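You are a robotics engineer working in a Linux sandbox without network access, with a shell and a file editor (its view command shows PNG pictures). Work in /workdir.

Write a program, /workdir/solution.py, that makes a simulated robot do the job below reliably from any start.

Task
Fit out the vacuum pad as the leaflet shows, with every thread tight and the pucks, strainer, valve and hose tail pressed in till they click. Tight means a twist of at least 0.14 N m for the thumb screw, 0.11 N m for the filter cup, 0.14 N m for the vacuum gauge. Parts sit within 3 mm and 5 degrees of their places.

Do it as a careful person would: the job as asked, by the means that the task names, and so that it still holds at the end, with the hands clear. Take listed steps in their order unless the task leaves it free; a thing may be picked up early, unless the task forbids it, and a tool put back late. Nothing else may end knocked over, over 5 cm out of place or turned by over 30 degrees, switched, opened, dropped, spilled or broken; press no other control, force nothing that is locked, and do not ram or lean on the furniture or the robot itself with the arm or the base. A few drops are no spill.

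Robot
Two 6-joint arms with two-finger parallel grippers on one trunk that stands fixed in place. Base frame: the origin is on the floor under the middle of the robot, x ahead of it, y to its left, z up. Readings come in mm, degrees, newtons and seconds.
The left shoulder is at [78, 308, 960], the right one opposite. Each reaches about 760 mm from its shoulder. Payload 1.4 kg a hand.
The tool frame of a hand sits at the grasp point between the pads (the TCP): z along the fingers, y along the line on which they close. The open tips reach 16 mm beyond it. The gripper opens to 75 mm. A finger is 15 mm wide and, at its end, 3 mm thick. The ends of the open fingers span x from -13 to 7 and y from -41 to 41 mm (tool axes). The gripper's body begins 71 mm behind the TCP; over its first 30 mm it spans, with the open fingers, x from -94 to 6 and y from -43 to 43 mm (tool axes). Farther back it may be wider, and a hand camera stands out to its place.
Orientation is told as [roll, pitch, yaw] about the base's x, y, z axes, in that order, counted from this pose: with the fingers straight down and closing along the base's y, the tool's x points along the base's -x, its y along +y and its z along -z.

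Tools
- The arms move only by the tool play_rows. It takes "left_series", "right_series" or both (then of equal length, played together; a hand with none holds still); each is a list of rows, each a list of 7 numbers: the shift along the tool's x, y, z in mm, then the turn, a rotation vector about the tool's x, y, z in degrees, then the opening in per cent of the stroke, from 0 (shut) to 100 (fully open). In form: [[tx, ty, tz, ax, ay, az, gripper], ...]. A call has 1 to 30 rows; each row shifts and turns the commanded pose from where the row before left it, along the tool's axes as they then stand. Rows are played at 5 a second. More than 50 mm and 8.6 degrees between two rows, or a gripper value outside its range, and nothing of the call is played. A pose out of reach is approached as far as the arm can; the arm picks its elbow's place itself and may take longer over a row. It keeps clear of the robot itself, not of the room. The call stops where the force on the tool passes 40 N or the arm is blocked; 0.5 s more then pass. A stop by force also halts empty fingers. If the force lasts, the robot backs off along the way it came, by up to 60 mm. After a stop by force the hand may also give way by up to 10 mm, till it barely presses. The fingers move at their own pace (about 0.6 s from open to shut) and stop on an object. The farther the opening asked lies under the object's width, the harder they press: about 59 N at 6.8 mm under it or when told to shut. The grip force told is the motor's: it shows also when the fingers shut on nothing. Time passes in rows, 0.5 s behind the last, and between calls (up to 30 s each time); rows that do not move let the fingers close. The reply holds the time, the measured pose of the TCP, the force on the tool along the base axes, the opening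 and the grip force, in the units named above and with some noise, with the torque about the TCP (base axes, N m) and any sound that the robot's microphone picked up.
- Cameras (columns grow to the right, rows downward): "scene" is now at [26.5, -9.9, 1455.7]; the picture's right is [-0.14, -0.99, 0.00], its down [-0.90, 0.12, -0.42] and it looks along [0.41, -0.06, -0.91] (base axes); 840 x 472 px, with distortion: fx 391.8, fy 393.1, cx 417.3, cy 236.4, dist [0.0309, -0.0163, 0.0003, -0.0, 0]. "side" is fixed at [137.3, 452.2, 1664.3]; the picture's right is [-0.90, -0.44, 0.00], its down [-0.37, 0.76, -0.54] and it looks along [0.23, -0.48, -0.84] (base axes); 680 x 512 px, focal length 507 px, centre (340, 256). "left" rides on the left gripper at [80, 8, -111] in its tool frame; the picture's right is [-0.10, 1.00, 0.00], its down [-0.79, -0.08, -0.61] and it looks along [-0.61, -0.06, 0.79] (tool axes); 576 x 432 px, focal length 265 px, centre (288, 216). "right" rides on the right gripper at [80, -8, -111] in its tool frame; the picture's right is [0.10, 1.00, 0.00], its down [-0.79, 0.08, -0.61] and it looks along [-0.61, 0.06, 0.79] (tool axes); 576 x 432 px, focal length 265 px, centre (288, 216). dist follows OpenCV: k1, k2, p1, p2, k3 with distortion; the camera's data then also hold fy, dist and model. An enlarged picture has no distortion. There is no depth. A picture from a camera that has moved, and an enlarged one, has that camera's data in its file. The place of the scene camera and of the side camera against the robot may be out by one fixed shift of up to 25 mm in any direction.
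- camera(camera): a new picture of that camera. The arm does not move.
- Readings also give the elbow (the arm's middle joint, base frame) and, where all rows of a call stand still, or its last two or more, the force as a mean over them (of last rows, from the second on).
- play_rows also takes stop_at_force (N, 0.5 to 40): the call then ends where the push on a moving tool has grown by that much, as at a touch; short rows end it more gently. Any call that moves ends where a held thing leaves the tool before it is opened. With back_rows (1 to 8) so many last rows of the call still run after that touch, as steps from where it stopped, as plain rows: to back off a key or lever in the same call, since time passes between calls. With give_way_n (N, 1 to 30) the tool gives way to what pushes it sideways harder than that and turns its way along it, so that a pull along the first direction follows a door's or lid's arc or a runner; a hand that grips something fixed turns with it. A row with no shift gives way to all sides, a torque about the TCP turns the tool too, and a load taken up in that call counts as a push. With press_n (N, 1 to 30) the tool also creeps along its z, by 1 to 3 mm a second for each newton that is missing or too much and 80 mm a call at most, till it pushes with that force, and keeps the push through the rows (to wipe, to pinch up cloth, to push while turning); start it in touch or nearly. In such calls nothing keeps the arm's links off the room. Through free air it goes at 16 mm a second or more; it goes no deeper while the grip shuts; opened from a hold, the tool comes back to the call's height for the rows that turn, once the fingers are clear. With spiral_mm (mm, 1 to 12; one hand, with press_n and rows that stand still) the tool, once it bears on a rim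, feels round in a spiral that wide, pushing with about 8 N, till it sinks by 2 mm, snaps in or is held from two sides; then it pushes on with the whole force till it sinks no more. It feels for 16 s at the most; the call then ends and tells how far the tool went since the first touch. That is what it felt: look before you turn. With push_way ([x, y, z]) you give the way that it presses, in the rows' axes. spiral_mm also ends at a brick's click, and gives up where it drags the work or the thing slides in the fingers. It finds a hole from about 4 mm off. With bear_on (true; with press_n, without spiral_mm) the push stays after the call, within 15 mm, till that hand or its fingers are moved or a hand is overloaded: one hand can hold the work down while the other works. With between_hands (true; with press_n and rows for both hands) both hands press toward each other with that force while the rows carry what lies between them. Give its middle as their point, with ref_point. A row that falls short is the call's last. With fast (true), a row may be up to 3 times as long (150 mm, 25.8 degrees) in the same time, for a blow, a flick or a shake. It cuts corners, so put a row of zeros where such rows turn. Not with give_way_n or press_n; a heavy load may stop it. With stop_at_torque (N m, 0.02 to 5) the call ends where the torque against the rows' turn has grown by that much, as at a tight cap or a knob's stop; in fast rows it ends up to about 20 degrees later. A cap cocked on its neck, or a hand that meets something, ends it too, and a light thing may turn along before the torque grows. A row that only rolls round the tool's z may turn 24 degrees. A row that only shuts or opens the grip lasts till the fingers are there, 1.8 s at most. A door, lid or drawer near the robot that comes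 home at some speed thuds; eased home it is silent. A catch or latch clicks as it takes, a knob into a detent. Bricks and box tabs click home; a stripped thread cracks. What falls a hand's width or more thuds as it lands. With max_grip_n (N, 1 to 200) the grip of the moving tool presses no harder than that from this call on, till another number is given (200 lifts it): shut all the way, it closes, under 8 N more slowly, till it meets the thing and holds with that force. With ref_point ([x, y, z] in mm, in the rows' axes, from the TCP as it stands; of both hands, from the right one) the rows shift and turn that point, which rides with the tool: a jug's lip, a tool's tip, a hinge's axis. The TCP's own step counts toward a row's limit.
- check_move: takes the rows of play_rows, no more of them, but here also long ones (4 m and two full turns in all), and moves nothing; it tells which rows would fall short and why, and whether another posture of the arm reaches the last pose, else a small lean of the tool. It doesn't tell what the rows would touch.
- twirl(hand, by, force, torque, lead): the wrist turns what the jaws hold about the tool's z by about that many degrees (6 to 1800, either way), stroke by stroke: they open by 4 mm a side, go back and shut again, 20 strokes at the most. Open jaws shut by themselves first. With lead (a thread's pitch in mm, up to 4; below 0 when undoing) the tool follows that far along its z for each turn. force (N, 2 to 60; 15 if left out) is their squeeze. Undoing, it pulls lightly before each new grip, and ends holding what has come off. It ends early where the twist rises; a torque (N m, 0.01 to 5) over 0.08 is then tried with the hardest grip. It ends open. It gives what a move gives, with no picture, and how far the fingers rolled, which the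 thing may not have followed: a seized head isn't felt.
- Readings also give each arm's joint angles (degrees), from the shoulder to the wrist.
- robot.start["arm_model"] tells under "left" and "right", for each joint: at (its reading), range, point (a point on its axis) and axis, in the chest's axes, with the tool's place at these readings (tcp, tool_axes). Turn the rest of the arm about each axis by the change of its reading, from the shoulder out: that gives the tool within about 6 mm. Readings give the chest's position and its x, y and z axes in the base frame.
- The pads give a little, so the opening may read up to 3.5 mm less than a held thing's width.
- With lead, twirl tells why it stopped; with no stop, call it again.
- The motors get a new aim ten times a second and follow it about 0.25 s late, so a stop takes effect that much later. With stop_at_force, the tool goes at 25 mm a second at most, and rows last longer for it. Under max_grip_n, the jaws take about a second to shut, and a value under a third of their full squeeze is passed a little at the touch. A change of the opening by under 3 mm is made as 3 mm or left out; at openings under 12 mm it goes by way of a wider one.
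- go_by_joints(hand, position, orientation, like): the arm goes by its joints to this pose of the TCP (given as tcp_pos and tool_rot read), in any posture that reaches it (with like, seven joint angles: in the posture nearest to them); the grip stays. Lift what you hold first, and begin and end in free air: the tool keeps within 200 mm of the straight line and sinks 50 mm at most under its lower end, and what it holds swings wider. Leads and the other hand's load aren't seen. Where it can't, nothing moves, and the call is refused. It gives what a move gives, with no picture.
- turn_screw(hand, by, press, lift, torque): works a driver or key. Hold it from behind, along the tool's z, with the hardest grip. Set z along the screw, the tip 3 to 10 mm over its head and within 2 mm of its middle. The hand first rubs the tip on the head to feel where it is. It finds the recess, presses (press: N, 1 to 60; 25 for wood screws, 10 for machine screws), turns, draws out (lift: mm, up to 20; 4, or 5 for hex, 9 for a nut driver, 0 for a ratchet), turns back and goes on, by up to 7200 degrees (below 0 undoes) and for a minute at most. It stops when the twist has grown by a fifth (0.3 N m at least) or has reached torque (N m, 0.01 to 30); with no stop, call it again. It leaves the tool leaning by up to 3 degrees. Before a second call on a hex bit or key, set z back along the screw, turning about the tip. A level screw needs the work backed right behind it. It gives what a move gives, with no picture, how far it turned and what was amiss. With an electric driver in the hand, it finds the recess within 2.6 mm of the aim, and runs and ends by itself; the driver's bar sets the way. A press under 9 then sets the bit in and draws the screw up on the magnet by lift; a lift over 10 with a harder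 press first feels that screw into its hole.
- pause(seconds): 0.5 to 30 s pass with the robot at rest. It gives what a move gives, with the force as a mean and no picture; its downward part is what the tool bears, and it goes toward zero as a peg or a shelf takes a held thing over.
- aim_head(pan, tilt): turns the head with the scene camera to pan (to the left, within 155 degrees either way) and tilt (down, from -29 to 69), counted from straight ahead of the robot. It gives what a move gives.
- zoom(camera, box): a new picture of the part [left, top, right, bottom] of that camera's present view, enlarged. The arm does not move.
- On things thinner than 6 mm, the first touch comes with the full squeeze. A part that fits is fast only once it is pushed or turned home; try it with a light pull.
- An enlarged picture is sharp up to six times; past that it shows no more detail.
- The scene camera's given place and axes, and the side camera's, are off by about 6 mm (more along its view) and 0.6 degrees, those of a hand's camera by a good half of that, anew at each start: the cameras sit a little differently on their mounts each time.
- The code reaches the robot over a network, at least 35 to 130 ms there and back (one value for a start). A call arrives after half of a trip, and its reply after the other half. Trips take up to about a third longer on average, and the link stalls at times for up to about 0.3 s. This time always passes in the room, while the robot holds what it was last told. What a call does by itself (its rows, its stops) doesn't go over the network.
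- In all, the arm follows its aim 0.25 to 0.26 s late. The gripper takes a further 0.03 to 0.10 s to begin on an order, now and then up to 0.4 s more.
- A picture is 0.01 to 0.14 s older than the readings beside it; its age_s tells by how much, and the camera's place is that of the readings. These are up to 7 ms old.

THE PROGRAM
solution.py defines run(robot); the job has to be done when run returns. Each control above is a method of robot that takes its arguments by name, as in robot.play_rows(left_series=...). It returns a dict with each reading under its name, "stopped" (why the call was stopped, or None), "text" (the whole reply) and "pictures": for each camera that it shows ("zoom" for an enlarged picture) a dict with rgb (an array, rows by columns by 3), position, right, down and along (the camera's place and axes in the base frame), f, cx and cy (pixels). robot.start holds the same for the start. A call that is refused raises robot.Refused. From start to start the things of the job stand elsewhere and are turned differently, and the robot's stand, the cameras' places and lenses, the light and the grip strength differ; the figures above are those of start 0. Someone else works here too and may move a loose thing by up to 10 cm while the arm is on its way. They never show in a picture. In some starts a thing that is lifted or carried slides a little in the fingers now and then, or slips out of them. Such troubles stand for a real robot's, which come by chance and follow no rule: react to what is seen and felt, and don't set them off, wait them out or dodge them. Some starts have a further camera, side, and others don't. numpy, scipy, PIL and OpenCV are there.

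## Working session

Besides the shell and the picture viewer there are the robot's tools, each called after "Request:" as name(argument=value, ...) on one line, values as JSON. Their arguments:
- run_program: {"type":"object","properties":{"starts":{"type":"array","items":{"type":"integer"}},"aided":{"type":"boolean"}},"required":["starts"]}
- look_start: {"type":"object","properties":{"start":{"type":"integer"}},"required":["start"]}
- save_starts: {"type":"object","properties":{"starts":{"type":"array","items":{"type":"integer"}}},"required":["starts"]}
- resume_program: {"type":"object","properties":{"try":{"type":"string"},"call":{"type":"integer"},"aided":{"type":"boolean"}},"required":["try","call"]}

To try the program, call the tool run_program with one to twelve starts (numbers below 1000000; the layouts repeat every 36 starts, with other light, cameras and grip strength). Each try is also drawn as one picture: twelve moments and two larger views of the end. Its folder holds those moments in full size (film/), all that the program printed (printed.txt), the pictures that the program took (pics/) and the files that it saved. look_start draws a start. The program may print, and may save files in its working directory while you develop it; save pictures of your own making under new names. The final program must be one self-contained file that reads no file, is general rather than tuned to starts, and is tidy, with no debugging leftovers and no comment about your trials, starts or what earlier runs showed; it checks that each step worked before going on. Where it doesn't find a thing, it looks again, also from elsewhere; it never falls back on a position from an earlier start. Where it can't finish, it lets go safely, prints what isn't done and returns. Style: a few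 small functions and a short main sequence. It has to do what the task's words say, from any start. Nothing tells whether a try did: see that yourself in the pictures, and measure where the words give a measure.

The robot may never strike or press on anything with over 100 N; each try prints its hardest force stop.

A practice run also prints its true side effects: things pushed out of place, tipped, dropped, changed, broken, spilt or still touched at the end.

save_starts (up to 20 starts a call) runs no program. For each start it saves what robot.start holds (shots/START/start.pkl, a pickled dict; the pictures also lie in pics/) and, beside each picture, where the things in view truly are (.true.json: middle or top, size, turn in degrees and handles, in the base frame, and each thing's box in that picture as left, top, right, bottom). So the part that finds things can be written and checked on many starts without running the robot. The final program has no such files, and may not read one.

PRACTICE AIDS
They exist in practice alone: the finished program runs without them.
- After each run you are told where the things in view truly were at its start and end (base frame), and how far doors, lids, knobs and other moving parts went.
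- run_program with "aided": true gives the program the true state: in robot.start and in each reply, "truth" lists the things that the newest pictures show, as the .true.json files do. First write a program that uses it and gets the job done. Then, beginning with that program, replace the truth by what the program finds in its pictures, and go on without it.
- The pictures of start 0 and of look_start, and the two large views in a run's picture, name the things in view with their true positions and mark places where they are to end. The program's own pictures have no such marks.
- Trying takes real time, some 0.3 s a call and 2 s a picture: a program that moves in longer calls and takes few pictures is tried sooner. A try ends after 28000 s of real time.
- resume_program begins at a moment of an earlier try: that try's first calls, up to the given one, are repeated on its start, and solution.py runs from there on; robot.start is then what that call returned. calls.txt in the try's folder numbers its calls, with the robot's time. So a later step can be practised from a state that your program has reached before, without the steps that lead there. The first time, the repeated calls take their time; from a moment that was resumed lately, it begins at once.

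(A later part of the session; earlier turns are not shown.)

```bash
cd /workdir; cat src/e_arm.py src/f_plan.py
```

```text
# ---------------------------------------------------------------- the arms

# joint offsets, displacement of the base, displacement of the camera, sag under gravity
ERROR_SIZES = np.array([3, 3, 3, 3, 3, 5] + [8, 8, 8, 0.8, 0.8, 0.8] + [3, 3, 4, 0.4, 0.4, 0.4] + [0.6] * 4)
FRICTION = np.array([0.2, 0.7, 0.6, 0.42, 0.4, 0.42])  # degrees by which each joint trails its command
STIFFNESS = np.array([80, 80, 80, 10, 10, 10])  # N m per radian


class Link:
    """The robot, with its latest readings."""

    def __init__(self, robot):
        self.robot, self.reply, self.clicks = robot, robot.start, 0

    def call(self, control, **arguments):
        try:
            reply = getattr(self.robot, control)(**arguments)
        except self.robot.Refused as refusal:
            raise Trouble(f"{control} was refused: {refusal}") from refusal
        if "left_tcp_pos" in reply:
            self.reply = reply
            self.clicks += "snap" in reply["text"]
            for line in reply["text"].split("\n"):  # DEBUG
                if "heard" in line: note("   <<", line)  # DEBUG
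        return reply

    def zoom(self, camera, middle, width, size):
        """An enlarged picture about a pixel, kept within a picture of that size."""
        extent = np.minimum(np.rint(width * size / size[0]), size)
        corner = np.rint(np.clip(middle - extent / 2, 0, size - extent))
        return self.call("zoom", camera=camera, box=[int(k) for k in (*corner, *(corner + extent))])["pictures"]["zoom"]


class Hand:
    """One arm, with a model of how its true pose differs from its readings."""

    def __init__(self, link, name):
        self.link, self.name, self.side = link, name, SIDES[name]
        self.forget()
        self.white, self.opening = np.full(3, 200.0), 75.0
        self.aim, self.anchored, self.parked = self.read_pose(), False, False
        self.held = self.hold = self.width = None  # the thing in the fingers, its pose in the tool's frame, its width
        self.lens = view_of(link.robot.start["pictures"][name])
        s = self.side
        axes = np.array([[0.0973 * s, -0.7875, -0.6086], [0.9952, 0.0768 * s, 0.0597 * s], [0, -0.6116, 0.7912]])
        self.mount = pose([80.5, -8 * s, -111], Rotation.from_matrix(axes).as_matrix())

    def forget(self):
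        self.errors, self.sightings = np.zeros(len(ERROR_SIZES)), []

    def reading(self, what):
        return self.link.reply[f"{self.name}_{what}"]

    def joints(self):
        return np.delete(self.reading("joint angles"), 2)

    def read_pose(self):
        axes = Rotation.from_euler("xyz", self.reading("tool_rot"), degrees=True).as_matrix()
        return pose(self.reading("tcp_pos"), axes @ DOWN)

    def truly(self, read, errors=None):
        """The true tool pose for a pose as read."""
        errors = self.errors if errors is None else errors
        q = inverse(self.side, read)[0]
        upper, fore, hand = np.moveaxis(np.sin(np.radians(np.cumsum(q[..., 1:4], -1))), -1, 0)
        zero, (a, b, c, d) = 0 * upper, errors[18:]
        sag = np.stack([zero, a * (upper + 0.6 * fore), b * fore, c * hand, d * np.cos(np.radians(q[..., 4])), zero], -1)
        return self.base(errors) @ forward(self.side, q + errors[:6] + sag) @ inv(forward(self.side, q)) @ read

    def base(self, errors):
        return about([430, 0, 780], step(errors[6:12]))

    def as_read(self, true):
        read = true
        for _ in range(4):
            read = read @ inv(self.truly(read)) @ true
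        return read

    def reach(self, true):
        """Joint readings for true tool poses, and their margin to the limits."""
        a, b = self.errors[18:20]
        return inverse(self.side, inv(self.base(self.errors)) @ true, self.errors[:6] + [0, 1.2 * a, b, 0, 0, 0])

    def pose(self):
        return self.truly(self.read_pose())

    def camera_mount(self, errors=None):
        return self.mount @ step((self.errors if errors is None else errors)[12:18])

    def learn(self, seen):
        """Refit the error model, given the camera's true pose at the present readings."""
        self.sightings.append((self.read_pose(), seen))
        reads, cameras = (np.array(column) for column in zip(*self.sightings))

        def misfit(x):
            errors = x * ERROR_SIZES
            apart = gap(self.truly(reads, errors) @ self.camera_mount(errors), cameras)
            return np.concatenate([(apart / [0.6, 0.6, 0.5, 0.12, 0.12, 0.12]).ravel(), x])

        self.errors = least_squares(misfit, self.errors / ERROR_SIZES, loss="soft_l1", f_scale=2, max_nfev=15).x * ERROR_SIZES

    def fingers(self):
        return [Thing("finger", self.pose() @ pose(way * self.reading("grip_width") / 2 * Y), FINGERS[way]) for way in (1, -1)]

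    def look(self, point=None, half=0):
        """A view from the hand's camera, enlarged to half mm around the point if one is given."""
        C = self.pose() @ self.camera_mount()
        if point is None:
            picture = self.link.call("camera", camera=self.name)["pictures"][self.name]
        else:
            whole = View(self.lens.rgb, C, self.lens.focal, self.lens.centre)
            width = max(2 * half * whole.scale(point) * 1.4, whole.size[0] / 6)
            picture = self.link.zoom(self.name, whole.project(point), width, whole.size)
        view = view_of(picture, C)
        view.white = self.white
        return view

    def go(self, read):
        """Go to a pose (as read) by the joints, after which the commanded pose is known exactly."""
        angles = Rotation.from_matrix(read[:3, :3] @ DOWN).as_euler("xyz", degrees=True)
        reply = self.link.call("go_by_joints", hand=self.name, position=read[:3, 3].tolist(), orientation=angles.tolist(),
                               like=np.insert(inverse(self.side, read)[0], 2, 0).tolist())
        self.anchored, self.parked = not reply["stopped"], False
        self.aim = read if self.anchored else self.read_pose()

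    def play(self, aims, openings=None, **options):
        """Command these poses (as read) one after the other, splitting steps that are too long for a row."""
        rows = []
        for aim, self.opening in zip(aims, [self.opening] * len(aims) if openings is None else openings):
            way = gap(self.aim, aim)
            count = int(max(norm(way[:3]) / 49, norm(way[3:]) / 8.5) / (3 if options.get("fast") else 1)) + 1
            for target in [self.aim @ step(way * (k + 1) / count) for k in range(count)]:
                row = gap(self.aim, target)
                rows.append([*row[:3].round(1), *row[3:].round(2), min(100, self.opening / 0.75)])  # as fine as the robot takes it
                self.aim, self.parked = self.aim @ step(np.array(rows[-1][:6])), False
        for start in range(0, len(rows), 30):
            reply = self.link.call("play_rows", **{f"{self.name}_series": np.array(rows[start:start + 30]).tolist()}, **options)
            if reply["stopped"]:
                self.aim, self.anchored = self.read_pose(), False
                break
        if self.held is not None:
            self.held.T = self.pose() @ self.hold
        if reply["stopped"] and "torque grew" not in reply["stopped"]:
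            raise Trouble(reply["stopped"])
        return reply

    def lead(self, poses, push=(0, 0, 0)):
        """Commands for true poses that lead each joint by its friction and by what it gives under the push (N)."""
        reads = self.as_read(poses)
        q = inverse(self.side, reads)[0]
        motion = np.diff(np.vstack([self.joints(), q]), axis=0)
        for k in range(1, len(q)):
            motion[k] += 0.6 * motion[k - 1]
        tips = forward(self.side, q[:, None] + np.vstack([np.zeros(6), np.eye(6) * 0.01]))[..., :3, 3]
        levers = (tips[:, 1:] - tips[:, :1]) / np.radians(0.01) / 1000
        weight = WEIGHTS.get(self.held.kind, 0) if self.held else 0
        ahead = FRICTION * np.clip(motion / 0.25, -1, 1)
        ahead += np.degrees((levers * (push + weight * Z)[..., None, :]).sum(-1) / STIFFNESS)
        return forward(self.side, q + ahead) @ inv(forward(self.side, q)) @ reads

    def follow(self, poses, push=(0, 0, 0), rest=1, **options):
        aims = self.lead(np.array(poses), push)
        return self.play(np.concatenate([aims] + [aims[-1:]] * rest), **options)

    def line(self, target, pace=25, **options):
        """Go straight to a true pose with at most pace mm to a row."""
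        here = self.pose()
        way = gap(here, target)
        count = int(max(norm(way[:3]) / pace, norm(way[3:]) / 7.5)) + 1
        shares = np.arange(1, count + 1)[:, None] / count
        return self.follow(here @ pose(shares * way[:3]) @ turn(shares * way[3:]), **options)

    def settle(self, target, tolerance=1.2):
        """Go to a true pose and work off what the joints' friction leaves."""
        self.line(target, 10)
        for _ in range(3):
            left = gap(self.read_pose(), self.as_read(target))
            if norm(left[:3]) < tolerance:
                break
            self.play([self.aim @ step(0.6 * left)])

    def grip(self, opening, force=200):
        """Open or shut the fingers; returns how wide they then are."""
        self.play([self.aim], [opening], max_grip_n=force)
        return self.reading("grip_width")

    def travel(self, target, relief, opening=None):
        """Swing to a true pose along the joints, raised as far as the things on the way call for."""
        ends = inverse(self.side, np.array([self.read_pose(), self.as_read(target)]))[0]
        points = hand_skin(self.opening)
        if self.held:
            points = np.vstack([points, carry(self.hold, self.held.shape.skin)])

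        def raised(shares, angles):
            q = ends[0] + np.outer(shares, ends[1] - ends[0]) + np.outer(angles, [0, -1, 0, 1, 0, 0])
            return forward(self.side, np.clip(q, LOWEST + 2, HIGHEST - 2))

        for angle in range(0, 40, 2):
            placed = carry(self.truly(raised(np.linspace(0, 1, 50), [angle])), points)
            if (placed[..., 2] - relief.under(placed)[..., -1]).min() > 10:
                break
        across = int(2 + (abs(ends[1] - ends[0]) / [8, 8, 8, 13, 13, 15]).max())
        ramp = ease(np.arange(1, angle // 3 + 2) / (angle // 3 + 1)) * angle if angle else []
        shares = [0] * len(ramp) + [*ease(np.arange(1, across + 1) / across)] + [1] * len(ramp)
        angles = [*ramp] + [angle] * across + [angle - a for a in ramp]
        self.opening = self.opening if opening is None else opening
        self.follow(self.truly(raised(shares, angles)), fast=True)
        if not self.anchored:
            self.go(self.aim)
        if norm(gap(self.read_pose(), self.aim)[:3]) > 25:
            self.anchored = False
            raise Trouble(f"the {self.name} arm did not get to its aim")

    def park(self, relief=None):
        """Move out of the head camera's view."""
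        place = pose([150, -480 * self.side, 1000], DOWN)
        if not self.parked:
            if relief:
                self.travel(self.truly(place), relief)
            else:
                self.go(place)
            self.parked = True


# ---------------------------------------------------------------- choosing grasps

HOVER = 45  # how far above a grasp the hand arrives and leaves
RESTAGE = 10  # the cost of setting a part down to take it anew, on the scale of the costs below
ROOM_COSTS = np.array([np.inf, 9, 5, 2.5, 1, 0])
SPINS, HALF_TURNS = turn(Z, np.arange(0, 360, 15)), turn(np.vstack([np.zeros(3), Z, X, Y]), 180)
ROUND = {  # heights and widths at which the fingers may close on the round parts, the best first
    "puck": [(4, 20), (-6, 6)], "strainer": [(3.5, 19), (-6, 11)], "screw": [(26, 22), (8, 13)], "gauge": [(21, 42)],
    "hose tail": [(7, 15), (25, 8.4)], "valve": [(23, 20), (8, 16)], "cartridge": [(17, 18)], "cup": [(28, 36)],
}
Grasp = collections.namedtuple("Grasp", "cost hand tool width opening")
Grips = collections.namedtuple("Grips", "T width cost")  # tool poses in a part's frame


def symmetries(kind):
    if kind == "cartridge":
        return np.vstack([SPINS, SPINS @ about(12 * Z, turn(X, 180))])
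    return SPINS if kind in ROUND else HALF_TURNS[:{"manifold": 1, "fence": 2}.get(kind, 4)]


def waists(kind):
    """Where the fingers may close on a part: a frame whose y is their way, the width, a cost, the pitches about y."""
    shape, around, above = SHAPES[kind], np.arange(-180, 180, 10), np.arange(-50, 51, 10)
    if kind in ROUND:
        return ([(pose(height * Z), width, rank, around) for rank, (height, width) in enumerate(ROUND[kind])]
                + [(T, np.ptp(shape.corners[:, 2]), 5, [90]) for T in pose(shape.middle) @ turn(X, [90, -90])])
    if kind == "manifold":
        return [(pose([x, 0, 18]) @ T, 36, abs(x) / 15, above) for x in (-32, -20, 18, 30) for T in HALF_TURNS[:2]]
    if kind == "fence":
        return [(pose([x, 0, 27]), 16, abs(x) / 20, above) for x in range(-50, 51, 25)]
    places = shape.radius * np.array([-0.6, -0.3, 0, 0.3, 0.6])
    return [(pose(x * X) @ turn(X, roll) @ pose(2.5 * Z), width, abs(x) / 15, above)
            for x in places for roll, width in ((0, 12), (90, 13))]


@functools.cache
def grips_for(kind):
    """The grips on a part in which the fingers touch nothing of it but the waist."""
    found, profile = [], np.array(FINGER[::-1]).T
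    for (frame, width, cost, pitches), (depth, risk), aside in itertools.product(
            waists(kind), ((2, 3), (4, 1), (7, 0.2), (11, 0)), (-3, 0, 3)):
        for T in frame @ turn(Y, pitches) @ pose(axes=DOWN) @ pose([aside, 0, depth - 16]):
            x, y, z = carry(inv(T), SHAPES[kind].skin).T
            if not ((z < 18) & (x < 8) & (x > np.interp(z, *profile[:2]) - 2) & (abs(y) > width / 2 + 0.5)).any():
                found.append((T, width, cost + risk + abs(aside) / 3))
    return Grips(*map(np.array, zip(*found)))


def hover(tools, height=HOVER):
    """Tool poses drawn back upward in the plane of the fingers."""
    across = tools[..., :3, 1]
    return pose(height * unit(Z - across * across[..., 2:])) @ tools


def tool_costs(hand, tools, widths, relief):
    """How awkward each tool pose is with the fingers at these widths; infinite where it can't be taken."""
    margin = np.minimum(hand.reach(tools)[1], hand.reach(hover(tools))[1] + 2)
    points, fine = hand_skin(*widths), np.flatnonzero(margin > 1)
    fine = fine[relief.room(tools[fine], points[ConvexHull(points).vertices[::2]]) > 0]
    costs = np.full(len(tools), np.inf)
    costs[fine] = ROOM_COSTS[relief.room(tools[fine], points)] + 14 / (margin[fine] + 1)
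    return costs + (angle_between(tools[:, :3, 2], -Z) / 25) ** 2


def ways(hand, kind, grips, places, relief, slack, slant=0.36):
    """For each place of a part and each grip, the cost and the tool pose of the best way to have it there.

    The fingers open by slack, and their way may be out of level by slant."""
    held = symmetries(kind)[:, None] @ grips.T
    rise = np.tensordot(places[:, 2, :3], held[..., :3, 1:3], (1, 2))
    place, spin, grip = np.nonzero((abs(rise[..., 0]) < slant) & (rise[..., 1] < -0.3) & np.isfinite(grips.cost))
    costs = np.full(rise.shape[:3], np.inf)
    for width in np.unique(grips.width[grip]):
        index = tuple(column[grips.width[grip] == width] for column in (place, spin, grip))
        tools = places[index[0]] @ held[index[1:]]
        costs[index] = tool_costs(hand, tools, (width, width + slack), relief) + 8 * abs(tools[:, 2, 1])
    return costs.min(1), lambda place, grip: places[place] @ held[costs[place, :, grip].argmin(), grip]


def levelled(thing):
    """A part's pose; a round one is spun about its axis until its y is level."""
    if thing.kind not in ROUND:
        return thing.T
    x, y, z = thing.T[:3, 2]
    return pose(thing.T[:3, 3]) @ turn(Z, np.degrees(np.arctan2(y, x))) @ turn(Y, np.degrees(np.arccos(min(z, 1))))


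def lay_downs(kind):
    """Ways to set a part down: its attitude as the fingers open, the one it comes to rest in, and how far that is."""
    if "strip" in kind:
        return [(turn(X, roll), np.eye(4), abs(roll)) for roll in (0, 30, -30)]
    if kind not in ROUND:
        return [(np.eye(4), np.eye(4), 0)]
    rests = PARTS[kind].rests + [0] * (kind in ("cartridge", "cup"))
    return [(turn(Y, rest + extra), turn(Y, rest), abs(extra)) for rest in rests for extra in (0, 12)]


class Route:
    """The ways of a part to its goal, straight or by way of a free spot where it is taken anew."""

    def __init__(self, hands, kind, goal, relief, spots):
        self.hands, self.kind, self.goal, self.relief, self.spots = hands, kind, goal, relief, spots

    def straight(self, hand, grips):
        """For each grip the cost of ending at the goal, and a function that gives the tool pose there."""
        if self.goal is None:
            return np.full(len(grips.T), np.inf), None
        costs, tool = ways(hand, self.kind, grips, self.goal[None], self.relief, 7, 0.1)
        slant = angle_between(grips.T[:, :3, 2], -Z)
        grazing = angle_between(grips.T[:, :3, :3] @ hand.mount[:3, 3], Z) * (self.kind not in ("cartridge", "long strip", "short strip"))
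        costs = costs[0] + (np.minimum(slant, 180 - slant) / 22) ** 2 + (np.maximum(grazing - 60, 0) / 12) ** 2
        return costs, lambda grip: tool(0, grip)

    def stops(self):
        """Poses in which the part may be set down, those it then rests in, and the cost of going on from there."""
        shape, grips, downs, rests, costs = SHAPES[self.kind], grips_for(self.kind), [], [], []
        moves = (pose(self.spots)[:, None] @ turn(Z, np.arange(0, 360, 30))).reshape(-1, 4, 4)
        for *attitude, fall in lay_downs(self.kind):
            down, rest = (moves @ pose(-carry(T, shape.middle) * [1, 1, 0] - carry(T, shape.corners)[:, 2].min() * Z) @ T
                          for T in attitude)
            ground = self.relief.under(carry(rest, shape.skin)) - moves[:, None, 2, 3:]
            flat = (ground[..., -1].max(1) < 2) & ((ground[..., 0] > -2).mean(1) > 0.8)
            downs.append(pose(Z) @ down[flat]), rests.append(rest[flat]), costs.append(np.full(flat.sum(), fall / 6))
        downs, rests, costs = map(np.concatenate, (downs, rests, costs))
        unique, index = np.unique(rests.round(3), axis=0, return_inverse=True)
        onward = 3 * RESTAGE + angle_between(unique[:, :3, 2], Z) / 8 + norm(abs(unique[:, :2, 3]) - [370, 300], axis=1) / 40
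        for hand in self.hands:
            ending = grips.cost + self.straight(hand, grips)[0]
            best = np.argsort(ending)[:90]
            wanted = Grips(grips.T[best], grips.width[best], ending[best])
            onward = np.minimum(onward, (ways(hand, self.kind, wanted, unique, self.relief, 12)[0] + wanted.cost).min(1))
        return downs, rests, RESTAGE + costs + onward[index.ravel()]

    def by_stop(self, hand, grips):
        """For each grip the cost of the way by a stop, and a function that gives the tool pose and the rest there."""
        downs, rests, onward = self.stops
        costs, tool = ways(hand, self.kind, grips, downs, self.relief, 7, 0.9 if "strip" in self.kind else 0.36)
        costs = costs + onward[:, None]
        return costs.min(0, initial=np.inf), lambda grip: (tool(costs[:, grip].argmin(), grip), rests[costs[:, grip].argmin()])

    def grasp(self, thing, relief, random):
        """The best way to take a part up: its cost, the hand, the tool pose, the width and the opening; or None."""
        grips, place, starts = grips_for(self.kind), levelled(thing)[None], []
        for hand, slack in itertools.product(self.hands, (16, 7)):
            costs, tool = ways(hand, self.kind, grips, place, relief, slack)
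            starts.append((hand, slack, costs[0] + grips.cost + 20 / slack + random.uniform(0, 0.6, len(grips.T)), tool))
        onward = {hand: self.straight(hand, grips)[0] for hand in self.hands}
        least = {hand: np.min([costs for other, _, costs, _ in starts if other is hand], 0) for hand in self.hands}
        direct = min((least[hand] + onward[hand]).min() for hand in self.hands)
        for hand in self.hands:
            if least[hand].min() + RESTAGE + 8 < direct:
                best = np.argsort(least[hand] + 100 * np.maximum(least[hand] - least[hand].min() - 14, 0))[:120]
                wanted = Grips(grips.T[best], grips.width[best], least[hand][best])
                onward[hand][best] = np.minimum(onward[hand][best], self.by_stop(hand, wanted)[0])
        hand, slack, costs, tool = min(starts, key=lambda start: (start[2] + onward[start[0]]).min())
        grip = (costs + onward[hand]).argmin()
        cost, width = costs[grip] + onward[hand][grip], grips.width[grip]
        return Grasp(cost, hand, tool(0, grip), width, width + slack) if np.isfinite(cost) else None
```

```bash
cd /workdir; cat src/g_bench.py
```

```text
# ---------------------------------------------------------------- what the robot knows of the table

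TABLE_EDGE = 200  # how far the table reaches from the middle of the boards toward the robot


class Bench:
    """The things on the table, in a frame that is tied to the head camera and levelled by the pad."""

    def __init__(self, robot):
        self.link, self.random = Link(robot), np.random.default_rng(0)
        self.hands = [Hand(self.link, name) for name in SIDES]
        self.pad, self.loose, self.fitted, self.doubted = None, [], [], []
        self.upset = False  # whether a step has failed since the table was last surveyed

    def open(self):
        """Find the pad, the boards and the leaflet."""
        for hand in self.hands:
            hand.park()
        self.link.call("aim_head", pan=0, tilt=56)
        self.head = view_of(self.link.call("camera", camera="scene")["pictures"]["scene"])
        overview, view = self.photograph()
        levelling = about(view.eye, swing(self.pad.T[:3, 2], Z))
        self.head.C = overview.C = view.C = levelling @ view.C
        self.pad.T = levelling @ self.pad.T
        self.table = self.pad.T[2, 3] - PAD_HEIGHT
        middle = self.pad.middle() * [1, 1, 0] + self.table * Z
        self.boards = [find_fixture(view, f"{name} board", middle - 285 * side * Y, [self.pad]) for name, side in SIDES.items()]
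        self.homes = [board.T for board in self.boards]
        self.centre = np.mean(self.homes, 0)[:3, 3]
        self.leaflet = find_fixture(overview, "leaflet", self.centre + 185 * X, [self.pad])
        self.view, self.overview = view, overview  # DEBUG

    def things(self, *left_out):
        every = [self.pad, *self.boards, self.leaflet, *self.loose, *self.fitted]
        return [thing for thing in every if thing not in left_out and all(thing is not hand.held for hand in self.hands)]

    def relief(self, *left_out):
        return Relief(self.things(*left_out), self.table)

    def host(self, kind):
        return next(thing for thing in [self.pad, *self.fitted] if thing.kind == kind)

    def move_work(self, move):
        """Move the pad with all that is fitted to it."""
        for thing in self.pad, *self.fitted:
            thing.T = move @ thing.T

    def photograph(self):
        """An overview and a sharp view of the table from the head camera; also finds the pad in them."""
        head = self.head

        def enlarged(pixel, width):
            return view_of(self.link.zoom("scene", np.array(pixel), width, head.size), head.C)

        overview = enlarged(head.centre, head.size[0])
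        if self.pad is None:
            self.pad = Thing("pad", spot_pad(overview))
            self.corners = head.project(self.pad.middle() + list(itertools.product((-260, 400), (-560, 560), [-18])))
        low, high = np.maximum(self.corners.min(0), 0), np.minimum(self.corners.max(0), head.size)
        extent = head.size * head.focal / SHARP
        counts = np.ceil((high - low - 8) / (extent - 8)).astype(int)
        middles = itertools.product(*map(np.linspace, low + extent / 2, high - extent / 2, counts))
        view = stitch([enlarged(middle, extent[0]) for middle in middles], overview, SHARP)
        view.white = overview.white = plate_white(view, self.pad.T)
        if hasattr(self, "table"):
            pad = follow_flat(view, self.pad, self.fitted)
        else:
            pad = refine(view, self.pad, (), 14, (0.5, 0.5, 2), 16, (10, 1))
            pad = refine(view, pad, (), 4, (0.2, 0.2, 0.5), 4, (10, 1))
        self.move_work(pad.T @ inv(self.pad.T))
        return overview, view

    def survey(self):
        """Bring the places of all things up to date with the head camera."""
        for hand in self.hands:
            hand.park(self.relief())
        _, view = self.photograph()
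        for board in self.boards:
            board.T = follow_flat(view, board, [self.pad]).T
        ground, known, self.loose = [self.pad, *self.boards, *self.fitted], self.loose, []
        for thing in known:
            seen = locate(view, thing.kind, thing.T[None], 6, ground, (2, 2), 1, self.loose)
            if seen.quality > PARTS[thing.kind].sure - 0.06:
                self.loose.append(thing if norm(seen.middle() - thing.middle()) < 4 else seen)
        self.find_parts(view)
        self.view = view  # DEBUG
        shot("survey", view, self.things(self.leaflet))  # DEBUG

    def find_parts(self, view):
        """Look in a view for the parts that are neither fitted nor known to lie somewhere."""
        ground = [self.pad, *self.boards]
        relief = Relief(ground + self.fitted, self.table)
        points = view.on_level(np.mgrid[:view.size[0], :view.size[1]].T, self.table + 5) - self.centre
        free = (points[..., 0] > 5 - TABLE_EDGE) & (points[..., 0] < 330) & (abs(points[..., 1]) < 560)
        free &= ~cover(view, [self.leaflet], 5) & (cv2.erode(view.rgb.max(2), np.ones((9, 9))) > 0)
        maps = clue_maps(view, view.scale(self.centre))
        maps["whiter"] *= ~cover(view, [Thing("plate", self.pad.T)], 2)
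        for kind, part in PARTS.items():
            for _ in range(part.count - sum(thing.kind == kind for thing in self.loose + self.fitted)):
                taken = self.loose + self.fitted
                clue = sum(maps[name] for name in part.clues) * (free & ~cover(view, taken, 2))
                thing = find_part(view, kind, clue, ground, relief, taken, [other for other in self.doubted if other.kind == kind])
                if thing:
                    self.loose.append(thing)
                    note("found", kind, thing.quality, thing.middle() - self.table * Z, angle_between(thing.T[:3, 2], Z))  # DEBUG

    def spots(self, relief, keep_out=0):
        """A few free, level places within easy reach, at least keep_out to the side of the pad's middle."""
        grid = np.mgrid[self.centre[0] - TABLE_EDGE + 60:560:20, -560:561:20, :1].reshape(3, -1).T
        disc = np.vstack([radius * SPINS[:, :3, 0] for radius in (0, 12, 24, 36)])
        heights = relief.under(grid[:, None] + disc)
        grid[:, 2] = heights[:, 0, 0]
        level = (heights[..., -1].max(1) - heights[..., 0].min(1) < 2) & (grid[:, 2] < self.table + PAD_HEIGHT + 2)
        grid = grid[level & (abs(grid[:, 1] - self.pad.middle()[1]) >= keep_out) & (abs(grid[:, 1] - self.centre[1]) < 520)]
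        chosen = []
        for aim in itertools.product((330, 430), (-430, -280, -130, 130, 280, 430), [0]):
            chosen += [norm((grid - aim)[:, :2], axis=1).argmin()] if len(grid) else []
        return grid[np.unique(chosen).astype(int)]

    def route(self, kind, goal, *left_out, keep_out=0):
        relief = self.relief(*left_out)
        return Route(self.hands, kind, goal, relief, self.spots(relief, keep_out))

    def nearest_hand(self, point):
        return min(self.hands, key=lambda hand: norm(point - arm_base(hand.side)))

    def outlooks(self, hand, point, distances, lean, relief):
        """Some tool poses from which the hand's camera sees the point."""
        random, n = self.random, 6000
        leans = turn(random.uniform(-lean, lean, (n, 3)) * [1, 1, 0]) @ turn(Z, random.uniform(-180, 180, n))
        ahead = carry(hand.mount, random.uniform(*distances, (n, 1)) * unit(np.array([0, -0.3, 1])))
        poses = pose(point) @ leans @ pose(axes=DOWN) @ pose(-ahead)
        poses = poses[hand.reach(poses)[1] > 8][:800]
        return poses[relief.room(pose([10, 0, -25]) @ poses, hand_skin(75)) == len(Relief.MARGINS)]

    def tour(self, hand, point, count, relief):
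        """Outlooks on a point that are as unlike each other as may be, in a handy order."""
        poses = self.outlooks(hand, point, (190, 270), 32, relief)
        if len(poses) < count:
            return poses
        q = hand.reach(poses)[0] * [2, 1, 1, 1, 1.5, 0.6]
        chosen = [abs(hand.reach(poses)[0] - hand.joints()).max(1).argmin()]
        while len(chosen) < count:
            chosen.append(np.min([norm(q - q[k], axis=1) for k in chosen], 0).argmax())
        for k in range(1, count):
            chosen[k:] = sorted(chosen[k:], key=lambda other: abs(q[other] - q[chosen[k - 1]]).max())
        return poses[chosen]

    def calibrate(self, hand, board):
        """Learn the arm's errors from its camera's views of the pad and of the board on its side."""
        relief = Relief(self.things(), self.table + 85)
        for _ in range(3):
            hand.forget()
            misses = []
            for fixture, count in (self.pad, 8), (board, 3):
                for target in self.tour(hand, fixture.middle() + 15 * Z, count, relief):
                    hand.travel(target, relief)
                    view, seen = hand.look(), Thing(fixture.kind, fixture.T)
                    if len(hand.sightings) < 4:
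                        view.white = plate_white(view, self.pad.T)
                        seen = search(view, seen, hand.fingers(), 55)
                    seen = refine(view, seen, hand.fingers(), 18, 3, 8, (10, 10))
                    misses.append(norm(seen.middle() - fixture.middle()))
                    if seen.quality > 0.6 and (len(hand.sightings) < 4 or misses[-1] < 12):
                        hand.learn(fixture.T @ inv(seen.T) @ view.C)
                        if fixture is self.pad:
                            hand.white = 350 * unit(plate_white(view, seen.T))
            note("calibrated", hand.name, np.array(misses), len(hand.sightings))  # DEBUG
            if len(hand.sightings) > 6 and np.median(misses[4:]) < 5:
                return hand.park(relief)
        raise Trouble(f"the {hand.name} hand's camera does not make out the pad")

    def use(self, hand):
        """Get the other arm out of the way."""
        for other in self.hands:
            if other is not hand and not other.parked:
                other.park(self.relief())

    def visit(self, hand, thing):
        """A close view of a thing, from as steeply above as the hand can get."""
        relief, point = self.relief(), thing.middle()
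        poses = self.outlooks(hand, point, 150 + thing.shape.radius + np.array([0, 40]), 55, relief)
        if not len(poses):
            raise Trouble(f"the {thing.kind} is out of the {hand.name} hand's sight")
        slant = angle_between((poses @ hand.mount)[:, :3, 3] - point, Z)
        self.use(hand)
        hand.travel(poses[(np.maximum(slant, 22) + abs(hand.reach(poses)[0] - hand.joints()).max(1) / 6).argmin()], relief, 60)
        return hand.look(point, thing.shape.radius + 28)

    def around(self, hand, thing):
        """What may hide a thing from the hand's camera."""
        near = [other for other in self.things(thing, self.leaflet)
                if norm(other.middle() - thing.middle()) < other.shape.radius + thing.shape.radius + 15]
        return hand.fingers() + near

    def confirm(self, thing, seen):
        """Take over the pose in which a loose part was seen, or give the part up as lost."""
        note(" seen", thing.kind, seen.quality, seen.middle() - thing.middle(), angle_between(seen.T[:3, 2], Z))  # DEBUG
        if seen.quality < PARTS[thing.kind].sure - 0.15:
            self.loose.remove(thing)
            self.doubted.append(thing)
            raise Trouble(f"the {thing.kind} is not where it was")
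        thing.T = seen.T

    def inspect(self, hand, thing):
        """Make out from close by how a loose part lies."""
        view, kind, shape = self.visit(hand, thing), thing.kind, thing.shape
        others = self.around(hand, thing)
        if shape.radius > 40:
            seen = search(view, thing, others, 20, 10)
        else:
            poses = np.vstack([pose(thing.middle()) @ attitudes(kind, True) @ pose(-shape.middle), thing.T[None]])
            poses = (pose(np.outer([-6, 6], unit(thing.middle() - view.eye)))[:, None] @ poses).reshape(-1, 4, 4)
            leaning = refine(view, locate(view, kind, poses, 20, others, keep=6), others, 3, 8, 8, (8, 6))
            poses = resting_poses(kind, leaning.middle(), self.relief(thing), view.eye)
            resting = locate(view, kind, poses, 4, others, (4, 4, 0.6, 2, 2, 10), 5)
            note(" rest/lean", resting.quality, leaning.quality, angle_between(leaning.T[:3, 2], Z), leaning.middle() - resting.middle())  # DEBUG
            seen = resting if resting.quality > leaning.quality - 0.08 else leaning
        shot("inspect", view, [seen], thing=thing, others=others, head=self.view)  # DEBUG
        self.confirm(thing, seen)

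    def sight_held(self, hand, view):
        """Correct where the held part sits in the fingers, between which it may have turned or slid."""
        held, tool = hand.held, hand.pose()
        poses = tool @ about(12 * Z, turn(Y, [0, 5, -5, 10, -10, 17, -17, 25, -25])) @ hand.hold
        seen = locate(view, held.kind, poses, 4, hand.fingers(), (1.5, 0.4, 1.5, 0.5, 5, 0.5), 2, axes=tool[:3, :3])
        note(" held", seen.quality, gap(hand.hold, inv(tool) @ seen.T))  # DEBUG
        if seen.quality > 0.4:
            held.T, hand.hold = seen.T, inv(tool) @ seen.T

    def sight_work(self, hand, kind, point, half=80):
        """A view of a point of the work, in which its pad or manifold and any held part are located again."""
        view, host = hand.look(point, half), self.host(kind)
        others = hand.fingers() + [thing for thing in (*self.fitted, hand.held) if thing and thing is not host]
        seen = refine(view, host, others, 9, (0, 0, 0.8), 0, (3, 3, 1.5, 0.3, 0.3, 0.7))
        note(" work", kind, seen.quality, gap(host.T, seen.T))  # DEBUG
        if seen.quality < 0.5:
            shot("lost work", view, [seen])  # DEBUG
            raise Trouble(f"the {kind} is not where it was")
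        self.move_work(seen.T @ inv(host.T))
        if hand.held:
            self.sight_held(hand, view)
            shot("aim", view, [host, hand.held], others=others)  # DEBUG
        return view
```

```bash
cd /workdir; cat src/h_skills.py src/i_main.py
```

```text
# ---------------------------------------------------------------- taking and laying down

SQUEEZE = {"cup": 24, "cartridge": 30}  # newtons; all else takes the full grip


def one_grip(hand):
    """The grip that a hand has on its part."""
    return Grips(inv(hand.hold)[None], np.array([hand.width]), np.zeros(1))


def take(bench, thing, route):
    """Pick up a loose part in a way that suits its route; returns the hand."""
    grasp = route.grasp(thing, bench.relief(thing), bench.random)
    bench.inspect(grasp.hand if grasp else bench.nearest_hand(thing.middle()), thing)
    for _ in range(4):
        grasp = route.grasp(thing, bench.relief(thing), bench.random)
        if not grasp:
            raise Trouble(f"no way to take the {thing.kind}")
        hand, before = grasp.hand, thing.T
        note("take", thing.kind, hand.name, grasp.cost, "tilt", angle_between(grasp.tool[:3, 2], -Z), grasp.width, grasp.opening)  # DEBUG
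        bench.use(hand)
        hand.travel(hover(grasp.tool), bench.relief(), min(grasp.opening, 75))
        view = hand.look(thing.middle(), thing.shape.radius + 15)
        seen = locate(view, thing.kind, thing.T[None], 10, bench.around(hand, thing), (3, 3, 0.8, 1.5, 1.5, 3), 1)
        shot("hover", view, [seen], others=hand.fingers())  # DEBUG
        bench.confirm(thing, seen)
        tool = thing.T @ inv(before) @ grasp.tool
        if norm(gap(grasp.tool, tool)[:3]) < 5:
            break
    hand.line(hover(tool, 14))
    hand.settle(tool)
    missed = gap(tool, hand.pose())
    width = hand.grip(0, SQUEEZE.get(thing.kind, 200)) if norm(missed[:3]) < 4 else 0
    note(" grip", width, missed)  # DEBUG
    if not -4 < width - grasp.width < 2:
        hand.grip(min(grasp.opening, 75))
        hand.line(hover(tool))
        raise Trouble(f"the fingers missed the {thing.kind}")
    hand.held, hand.width = thing, grasp.width
    hand.hold = inv(tool @ step(missed * [1, 0, 1, 0, 1, 0])) @ thing.T
    hand.line(hover(hand.pose()), 12)
    bench.sight_held(hand, hand.look(thing.middle(), thing.shape.radius + 10))
    return hand


def let_go(hand):
    """Open the fingers a little and draw back."""
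    here, thing = hand.pose(), hand.held
    hand.follow([here], rest=0)
    hand.held = None
    hand.grip(hand.width + 8)
    hand.line(hover(here, 12), 8, rest=0)
    hand.line(hover(here))
    return thing


def set_down(bench, hand, route):
    """Lay the held part on the spot from which its route goes on best."""
    costs, stop = route.by_stop(hand, one_grip(hand))
    if not np.isfinite(costs[0]):
        raise Trouble(f"no place to lay the {hand.held.kind} down")
    tool, rest = stop(0)
    note("set down", costs[0], tool[:3, 3], "tilt", angle_between(tool[:3, 2], -Z), angle_between((tool @ hand.hold)[:3, 2], Z))  # DEBUG
    hand.travel(hover(tool), route.relief)
    hand.line(hover(tool, 8))
    hand.settle(tool)
    let_go(hand).T = rest


def fetch(bench, kind, goal):
    """Get a part into a hand such that the hand can bring it to the goal; returns the hand."""
    for _ in range(5):
        things = [thing for thing in bench.loose if thing.kind == kind]
        if not things:
            raise Trouble(f"no {kind} is to be seen")
        if len(things) > 1:
            route = bench.route(kind, goal)
            grasps = [route.grasp(thing, bench.relief(thing), bench.random) for thing in things]
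            things = [things[np.argmin([grasp.cost if grasp else np.inf for grasp in grasps])]]
        route = bench.route(kind, goal, things[0])
        hand = take(bench, things[0], route)
        straight = route.straight(hand, one_grip(hand))[0][0]
        if straight < RESTAGE + 10 or straight < route.by_stop(hand, one_grip(hand))[0][0] + 3:
            return hand
        set_down(bench, hand, route)
    raise Trouble(f"no fitting grip on the {kind}")


# ---------------------------------------------------------------- fitting parts

class Seat:
    """Where a part belongs on its host, the heights at which it meets an opening, and how it is put and made fast."""

    def __init__(self, kind, host, place, entries, put, fasten, yaw=0):
        self.kind, self.host, self.T = kind, host, pose(place) @ turn(Z, yaw)
        self.entries, self.put, self.fasten = entries, put, fasten
        self.thing, self.done = None, False

    def pose(self, bench):
        return bench.host(self.host).T @ self.T

    def goal(self, bench):
        """The pose as far down as the fingers have to bring the part."""
        return self.pose(bench) @ pose(Z * (4 if self.entries else 2))


def arrive(bench, hand, seat, start):
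    """Carry the held part to a start pose (in the seat's frame) and take aim there.

    Returns a function that gives the tool pose for any such pose, and one that tells the part's present one."""
    costs, tool = bench.route(seat.kind, seat.goal(bench)).straight(hand, one_grip(hand))
    if not np.isfinite(costs[0]):
        raise Trouble(f"no way to bring the {seat.kind} to its seat")
    spin = inv(seat.goal(bench)) @ tool(0) @ hand.hold

    def tool_at(T):
        return seat.pose(bench) @ T @ spin @ inv(hand.hold)

    note("arrive", seat.kind, costs[0], "tilt", angle_between(tool(0)[:3, 2], -Z))  # DEBUG
    hand.travel(pose(22 * Z) @ tool_at(start), bench.relief())
    hand.line(tool_at(start))
    bench.sight_work(hand, seat.host, seat.pose(bench)[:3, 3], max(80, hand.held.shape.radius + 20))
    return tool_at, lambda: gap(seat.pose(bench), hand.pose() @ hand.hold @ inv(spin))


def peck_in(bench, hand, seat):
    """Dip the part onto its opening, each time a little elsewhere, until it sinks in."""
    tool_at, offset = arrive(bench, hand, seat, pose((seat.entries[0] + 9) * Z))
    for entry in seat.entries:
        drift = np.zeros(3)
        for n in range(28):
            if n % 7 == 6:
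                hand.line(tool_at(pose((entry + 4) * Z)))
                bench.sight_work(hand, seat.host, seat.pose(bench)[:3, 3])
            aim = carry(turn(Z, 137.5 * n), 0.45 * np.sqrt(n) * X)
            twist = turn(Z, np.sin(2.1 * n) * min(1, n / 6) * (seat.kind == "fence"))
            heights = entry + np.array([4, 4, 1, -2, -5])[:, None]
            hand.follow(tool_at(pose(aim - drift + heights * Z) @ twist))
            landed = offset()
            note("  peck", entry, aim[:2], landed, hand.reading("ft_force")[2])  # DEBUG
            if landed[2] < entry - 3:
                break
            drift[:2] += 0.4 * (landed[:2] - aim[:2]).clip(-2, 2)
        else:
            raise Trouble(f"the {seat.kind} does not find its hole")
    hand.line(pose(-2 * Z) @ hand.pose(), push=-2 * Z)


def slide_in(bench, hand, seat):
    """Set the manifold on the pad's board and slide its nipple into the plate."""
    tool_at, offset = arrive(bench, hand, seat, pose([0, -18, 14]))
    inward = seat.pose(bench)[:3, 1]
    for n in range(10):
        aside = 0.7 * (n // 2) * (-1) ** (n // 2)
        hand.settle(tool_at(pose([aside, -15, 1])))
        hand.line(tool_at(pose([aside, -15, 0])), push=-1.5 * Z)
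        hand.line(tool_at(pose([aside, 0, 0])), 2, push=1.5 * inward - 1.5 * Z, rest=2)
        note("  slide", offset())  # DEBUG
        if offset()[1] > -8:
            hand.line(tool_at(pose(Y)), 2, push=4.5 * inward - 1.5 * Z, rest=3)
            note("  slide", offset())  # DEBUG
            return
    raise Trouble("the manifold's nipple does not find its hole")


def lay_in(bench, hand, seat):
    """Dip a corner of the strip into the groove, slide it against the walls at the seat's +x and +y, and lay it flat."""
    corner = SHAPES[seat.kind].corners.max(0) * [1, 1, -1]

    def tipped(x, y, z, roll, pitch):
        return pose([x, y, z]) @ about(corner, turn(Y, pitch) @ turn(X, -roll))

    tool_at, offset = arrive(bench, hand, seat, tipped(-4, -3, 20, 12, 2.5))
    along, across = seat.pose(bench)[:3, :2].T
    for _ in range(4):
        hand.settle(tool_at(tipped(-4, -3, 8, 12, 2.5)))
        hand.line(tool_at(tipped(-4, -3, 2, 12, 2.5)), 2)
        note("  in", offset())  # DEBUG
        hand.line(tool_at(tipped(1, -3, 2, 12, 2.5)), 1.5, push=1.5 * along, rest=2)
        note("  end", offset())  # DEBUG
        hand.follow([tool_at(tipped(1, -3, 2, 12, pitch)) for pitch in (2, 1.5, 1, 0.5, 0)], 1.5 * along - Z)
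        hand.line(tool_at(tipped(0.5, 1, 2, 12, 0)), 1.5, push=0.7 * along + 1.5 * across - Z, rest=2)
        note("  wall", offset())  # DEBUG
        hand.follow([tool_at(tipped(0.5, 1, 2 - k / 4, 12 - 1.5 * k, 0)) for k in range(9)], 1.5 * across - 2 * Z, rest=2)
        hand.line(tool_at(pose(0.5 * Y)), push=-5 * Z, rest=2)
        note("  laid", offset())  # DEBUG
        if offset()[2] < 2.5:
            return
        hand.line(tool_at(tipped(-4, -3, 20, 12, 2.5)), 8)
        bench.sight_work(hand, seat.host, seat.pose(bench)[:3, 3], 100)
    raise Trouble(f"the {seat.kind} does not go into the groove")


def measure(bench, hand, seat):
    """Look at the part on a seat; returns how far it is off (mm, degrees), with its spin left out if it is round."""
    thing, kind = seat.thing, seat.kind
    for again in False, True:
        if again or angle_between(carry(hand.pose(), hand.mount[:3, 3]) - thing.middle(), Z) > 50:
            bench.visit(hand, thing)
        view = bench.sight_work(hand, seat.host, thing.middle(), max(70, thing.shape.radius + 20))
        others, place = bench.around(hand, thing), seat.pose(bench)
        spread = (0.4, 0.4, 4, 1.5, 1.5, 1) if kind in ROUND else (2, 2, 2, 3, 2, 2)
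        seen = locate(view, kind, place @ pose(np.outer(np.arange(0, 13, 2), Z)), 0.5 if kind in ROUND else 4, others, spread)
        off = gap(place, seen.T)
        if kind in ROUND:
            off[3:] = rotvec(swing(Z, (inv(place) @ seen.T)[:3, 2]))
        note("measure", kind, seen.quality, off)  # DEBUG
        shot("measure", view, [seen], others=others, crop=(thing.middle(), thing.shape.radius + 20))  # DEBUG
        thing.T = seen.T
        if seen.quality > PARTS[kind].sure - 0.2 and norm(off[:2]) < 3.5 and off[2] < (seat.entries or [5])[-1] - 1:
            return off
    bench.fitted.remove(thing)
    bench.loose.append(thing)
    seat.thing = None
    raise Trouble(f"the {kind} is not on its seat")


def fingertip(bench, points, relief, slant=30):
    """The best hand and tool poses to have the shut fingertips at these points, in one attitude; or None."""
    leans = turn(np.array(list(itertools.product(range(-slant, slant + 1, 10), repeat=2))) @ [X, Y])
    attitude = (leans[:, None] @ SPINS).reshape(-1, 4, 4) @ pose(axes=DOWN)
    tips = carry(attitude, np.array([[6, 3, 16], [6, -3, 16], [-6, 3, 16], [-6, -3, 16]]))
    weights = np.exp(-tips[..., 2:] + tips[..., 2:].min(1, keepdims=True))
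    lowest = (tips * weights).sum(1) / weights.sum(1) * [1, 1, 0] + tips[..., 2:].min(1) * Z
    tools = pose(np.array(points)[:, None] - lowest) @ attitude
    costs = np.array([sum(tool_costs(hand, pose(2 * Z) @ row, [0], relief) for row in tools) for hand in bench.hands])
    costs += 6 * np.array([[hand.parked] for hand in bench.hands]) + bench.random.uniform(0, 0.5, costs.shape)
    which, best = np.unravel_index(costs.argmin(), costs.shape)
    if not np.isfinite(costs.min()):
        raise Trouble("no way to get the fingertips there")
    return bench.hands[which], tools[:, best]


def poke(bench, seat, spot, force):
    """Press on a spot of the seated part (in its frame) with the fingertips, up to the force or to a click."""
    hand, (tool,) = fingertip(bench, [carry(seat.thing.T, spot)], bench.relief(seat.thing))
    tool, clicks = inv(bench.pad.T) @ tool, bench.link.clicks
    bench.use(hand)
    hand.travel(pose(30 * Z) @ bench.pad.T @ tool, bench.relief(), 0)
    bench.sight_work(hand, seat.host, seat.thing.middle())
    tool = bench.pad.T @ tool
    hand.settle(pose(4 * Z) @ tool)
    hand.line(pose(-3 * Z) @ tool, 1.5)
    for push in np.linspace(0, force, int(force / 4) + 1)[1:]:
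        tool[2, 3] = hand.pose()[2, 3]
        hand.follow([tool], -push * Z, rest=2)
        note("  poke", push, hand.reading("ft_force"), hand.pose()[:3, 3] - tool[:3, 3], tool[2, 3] - bench.table)  # DEBUG
        if bench.link.clicks > clicks:
            break
    hand.follow([tool], rest=0)
    hand.line(pose(30 * Z) @ tool)
    hand.grip(50)
    return hand


def is_home(off):
    return norm(off[:3]) < 2.6 and norm(off[3:]) < 4


def click_home(bench, hand, seat):
    for _ in range(3):
        if bench.link.clicks > seat.clicks:
            break
        hand = poke(bench, seat, seat.thing.shape.corners[:, 2].max() * Z, 33)
    return measure(bench, hand, seat)[2] < 4 and bench.link.clicks > seat.clicks


def press_home(bench, hand, seat):
    reach, _, top = seat.thing.shape.corners.max(0)
    for x in (0,) if seat.kind in ROUND else (-0.6 * reach, 0.6 * reach):
        hand = poke(bench, seat, np.array([x, 0, top]), 20)
    return is_home(measure(bench, hand, seat))


def rest_home(bench, hand, seat):
    return is_home(measure(bench, hand, seat))


SLIP_GRIP = {"screw": 45, "gauge": 24, "cup": 24}  # newtons, at which the fingers slip before the thread suffers


def turning_range(bench, seat):
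    """The hand that can turn a seated part the farthest in one stroke, and its tool poses for that stroke."""
    (height, width), best = ROUND[seat.kind][0], (0, None, None)
    relief, top = bench.relief(seat.thing), seat.thing.shape.corners[:, 2].max()
    tools = seat.pose(bench) @ turn(Z, np.arange(0, -720, -10)) @ pose((top - 9 + 16) * Z, DOWN)
    for hand in bench.hands:
        q, margin = hand.reach(tools)
        fine = (margin > 3) & (hand.reach(hover(tools, 30))[1] > 1) & (relief.room(tools, hand_skin(width, width + 8)) > 1)
        for first in range(36):
            count = np.argmin(np.append(fine[first:first + 21], False))
            score = count + margin[first:first + count + 1].min().clip(0, 20) / 10 - 3 * hand.parked
            if count > 3 and score > best[0]:
                best = score, hand, tools[first:first + count]
    if best[1] is None:
        raise Trouble(f"no room to turn the {seat.kind}")
    return best[1:]


def screw_home(bench, hand, seat):
    """Turn the part in stroke by stroke until the twist rises, then draw it tight."""
    hand, tools = turning_range(bench, seat)
    width, before = ROUND[seat.kind][0][1], bench.pad.T
    bench.use(hand)
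    hand.travel(hover(tools[0], 30), bench.relief(), width + 9)
    rise = measure(bench, hand, seat)[2]
    tools = pose(rise / 2 * Z) @ bench.pad.T @ inv(before) @ tools
    hand.settle(tools[0])
    note("strokes", hand.name, len(tools))  # DEBUG

    def stroke(poses, force, torque):
        reached = norm(gap(hand.pose(), tools)[:, 3:], axis=1).argmin()
        hand.play([hand.aim], [width + 9])
        hand.follow(np.vstack([tools[reached::-2], tools[:1]]), fast=True)
        hand.grip(0, force)
        reply = hand.follow(poses, -2.5 * Z, rest=0, fast=True, stop_at_torque=torque)
        note("  stroke", reply["time"], hand.reading("grip_width"), gap(tools[0], hand.pose()), hand.reading("ft_torque")[2], reply["stopped"] or "")  # DEBUG
        return reply["stopped"]

    fine = about(seat.pose(bench)[:3, 3], turn(Z, -np.arange(1, min(10 * len(tools) - 10, 90), 4))) @ tools[0]
    stops = 0
    for _ in range(4000 // (10 * len(tools))):
        stopped = stroke(fine, SLIP_GRIP[seat.kind], 0.22) if stops else stroke(tools[::2], 15, 0.12)
        stops = stops + 1 if stopped else 0
        if stops == 3:
            break
    hand.width = width
    let_go(hand)
    return is_home(measure(bench, hand, seat)) and stops == 3


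def draw_near(bench):
    """Pull the pad by its rim toward the robot, as far as the table's edge allows, so that the arms reach all of it."""
    corners = carry(bench.pad.T, bench.pad.shape.corners)
    pull = min(bench.pad.T[0, 3] - 360, corners[:, 0].min() - (bench.centre[0] - TABLE_EDGE - 45))
    if pull < 20:
        return
    rims = bench.pad.T @ pose([[-85.5, -25, 0], [85.5, -25, 0], [7, -70.7, 0], [7, 70.7, 0]]) @ turn(Z, [90, 90, 0, 0])
    tools = rims[rims[:, 0, 3].argmin()] @ HALF_TURNS[:2, None] @ turn(Y, np.arange(-20, 21, 10)) @ pose(12.5 * Z, DOWN)
    tools, relief = tools.reshape(-1, 4, 4), bench.relief()
    costs = np.array([tool_costs(hand, pose(8 * Z) @ tools, [17], relief) for hand in bench.hands])
    which, best = np.unravel_index(costs.argmin(), costs.shape)
    hand, grip = bench.hands[which], inv(bench.pad.T) @ tools[best]
    bench.use(hand)
    hand.travel(hover(tools[best], 25), relief, 17)
    bench.sight_work(hand, "pad", tools[best][:3, 3], 100)
    hand.settle(hover(bench.pad.T @ grip, 7))
    hand.line(bench.pad.T @ grip, 2, push=-2 * Z)
    width, here = hand.grip(0, 40), hand.pose()
    if width > 4:
        hand.line(pose(-pull * X) @ here, 6, push=-10 * X)
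    note("drag", pull, width, hand.pose()[:3, 3] - here[:3, 3])  # DEBUG
    bench.move_work(pose((hand.pose()[:3, 3] - here[:3, 3]) * [1, 1, 0]))
    hand.width = 9
    let_go(hand)


# ---------------------------------------------------------------- the job

def leaflet_steps():
    return [
        Seat("manifold", "pad", (0, -109, -17), [], slide_in, rest_home),
        *(Seat("screw", "pad", (x, -145, -11), [14, 8], peck_in, screw_home) for x in (40, -40)),
        *(Seat("puck", "pad", (x, y, 0), [9], peck_in, click_home) for x, y in PUCK_HOLES),
        Seat("strainer", "pad", (0, 0, 0), [9], peck_in, click_home),
        Seat("long strip", "pad", (0, -60, 1.5), [], lay_in, rest_home, yaw=180),
        Seat("short strip", "pad", (75, 0, 1.5), [], lay_in, rest_home, yaw=-90),
        Seat("short strip", "pad", (-75, 0, 1.5), [], lay_in, rest_home, yaw=-90),
        Seat("long strip", "pad", (0, 60, 1.5), [], lay_in, rest_home, yaw=180),
        Seat("fence", "pad", (114, 0, -17), [12], peck_in, press_home, yaw=90),
        Seat("cartridge", "manifold", (-28, 0, 30), [11], peck_in, press_home),
        Seat("cup", "manifold", (-28, 0, 24), [30, 6], peck_in, screw_home),
        Seat("gauge", "manifold", (22, 0, 24), [11], peck_in, screw_home),
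        Seat("hose tail", "manifold", (-67, 0, 24), [11], peck_in, click_home),
        Seat("valve", "manifold", (66.5, 0, 24), [11], peck_in, click_home),
    ]


def fit_part(bench, seat):
    """Bring a part onto its seat, unless it is there already, and make it fast."""
    if seat.thing is None:
        hand = fetch(bench, seat.kind, seat.goal(bench))
        seat.clicks = bench.link.clicks
        seat.put(bench, hand, seat)
        seat.thing = let_go(hand)
        bench.loose.remove(seat.thing)
        bench.fitted.append(seat.thing)
    else:
        hand = bench.nearest_hand(seat.thing.middle())
        bench.visit(hand, seat.thing)
    if seat.fasten is not rest_home:
        measure(bench, hand, seat)
    seat.done = seat.fasten(bench, hand, seat)
    if not seat.done:
        raise Trouble(f"the {seat.kind} is not fast yet")


def prepare(bench):
    """Clear the pad's way and draw it near."""
    pad = bench.pad.middle()
    for thing in list(bench.loose):
        points = carry(thing.T, thing.shape.corners)
        if pad[0] > 394 and (abs(points[:, 1] - pad[1]) < 140)[points[:, 0] < pad[0] + 100].any():
            route = bench.route(thing.kind, None, thing, keep_out=200)
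            set_down(bench, take(bench, thing, route), route)
    draw_near(bench)


def recover(bench):
    """Lay down what a hand still holds, get the hands clear and look at the table anew."""
    for hand in bench.hands:
        if not hand.parked:
            if hand.held and abs(hand.reading("grip_width") - hand.width) < 4:
                hand.line(hover(hand.pose()), 12)
                set_down(bench, hand, bench.route(hand.held.kind, None, keep_out=200))
            else:
                hand.width = min(hand.reading("grip_width"), 60)
                let_go(hand)
    bench.survey()


def persist(bench, action, *arguments, tries=4):
    """Do something, recovering and trying again after trouble; returns whether it got done."""
    for attempt in range(tries):
        try:
            if attempt or bench.upset:
                recover(bench)
            bench.upset = False
            action(bench, *arguments)
            return True
        except Trouble as trouble:
            bench.upset = True
            note("TROUBLE", trouble, bench.link.reply["time"])  # DEBUG
    return False
```

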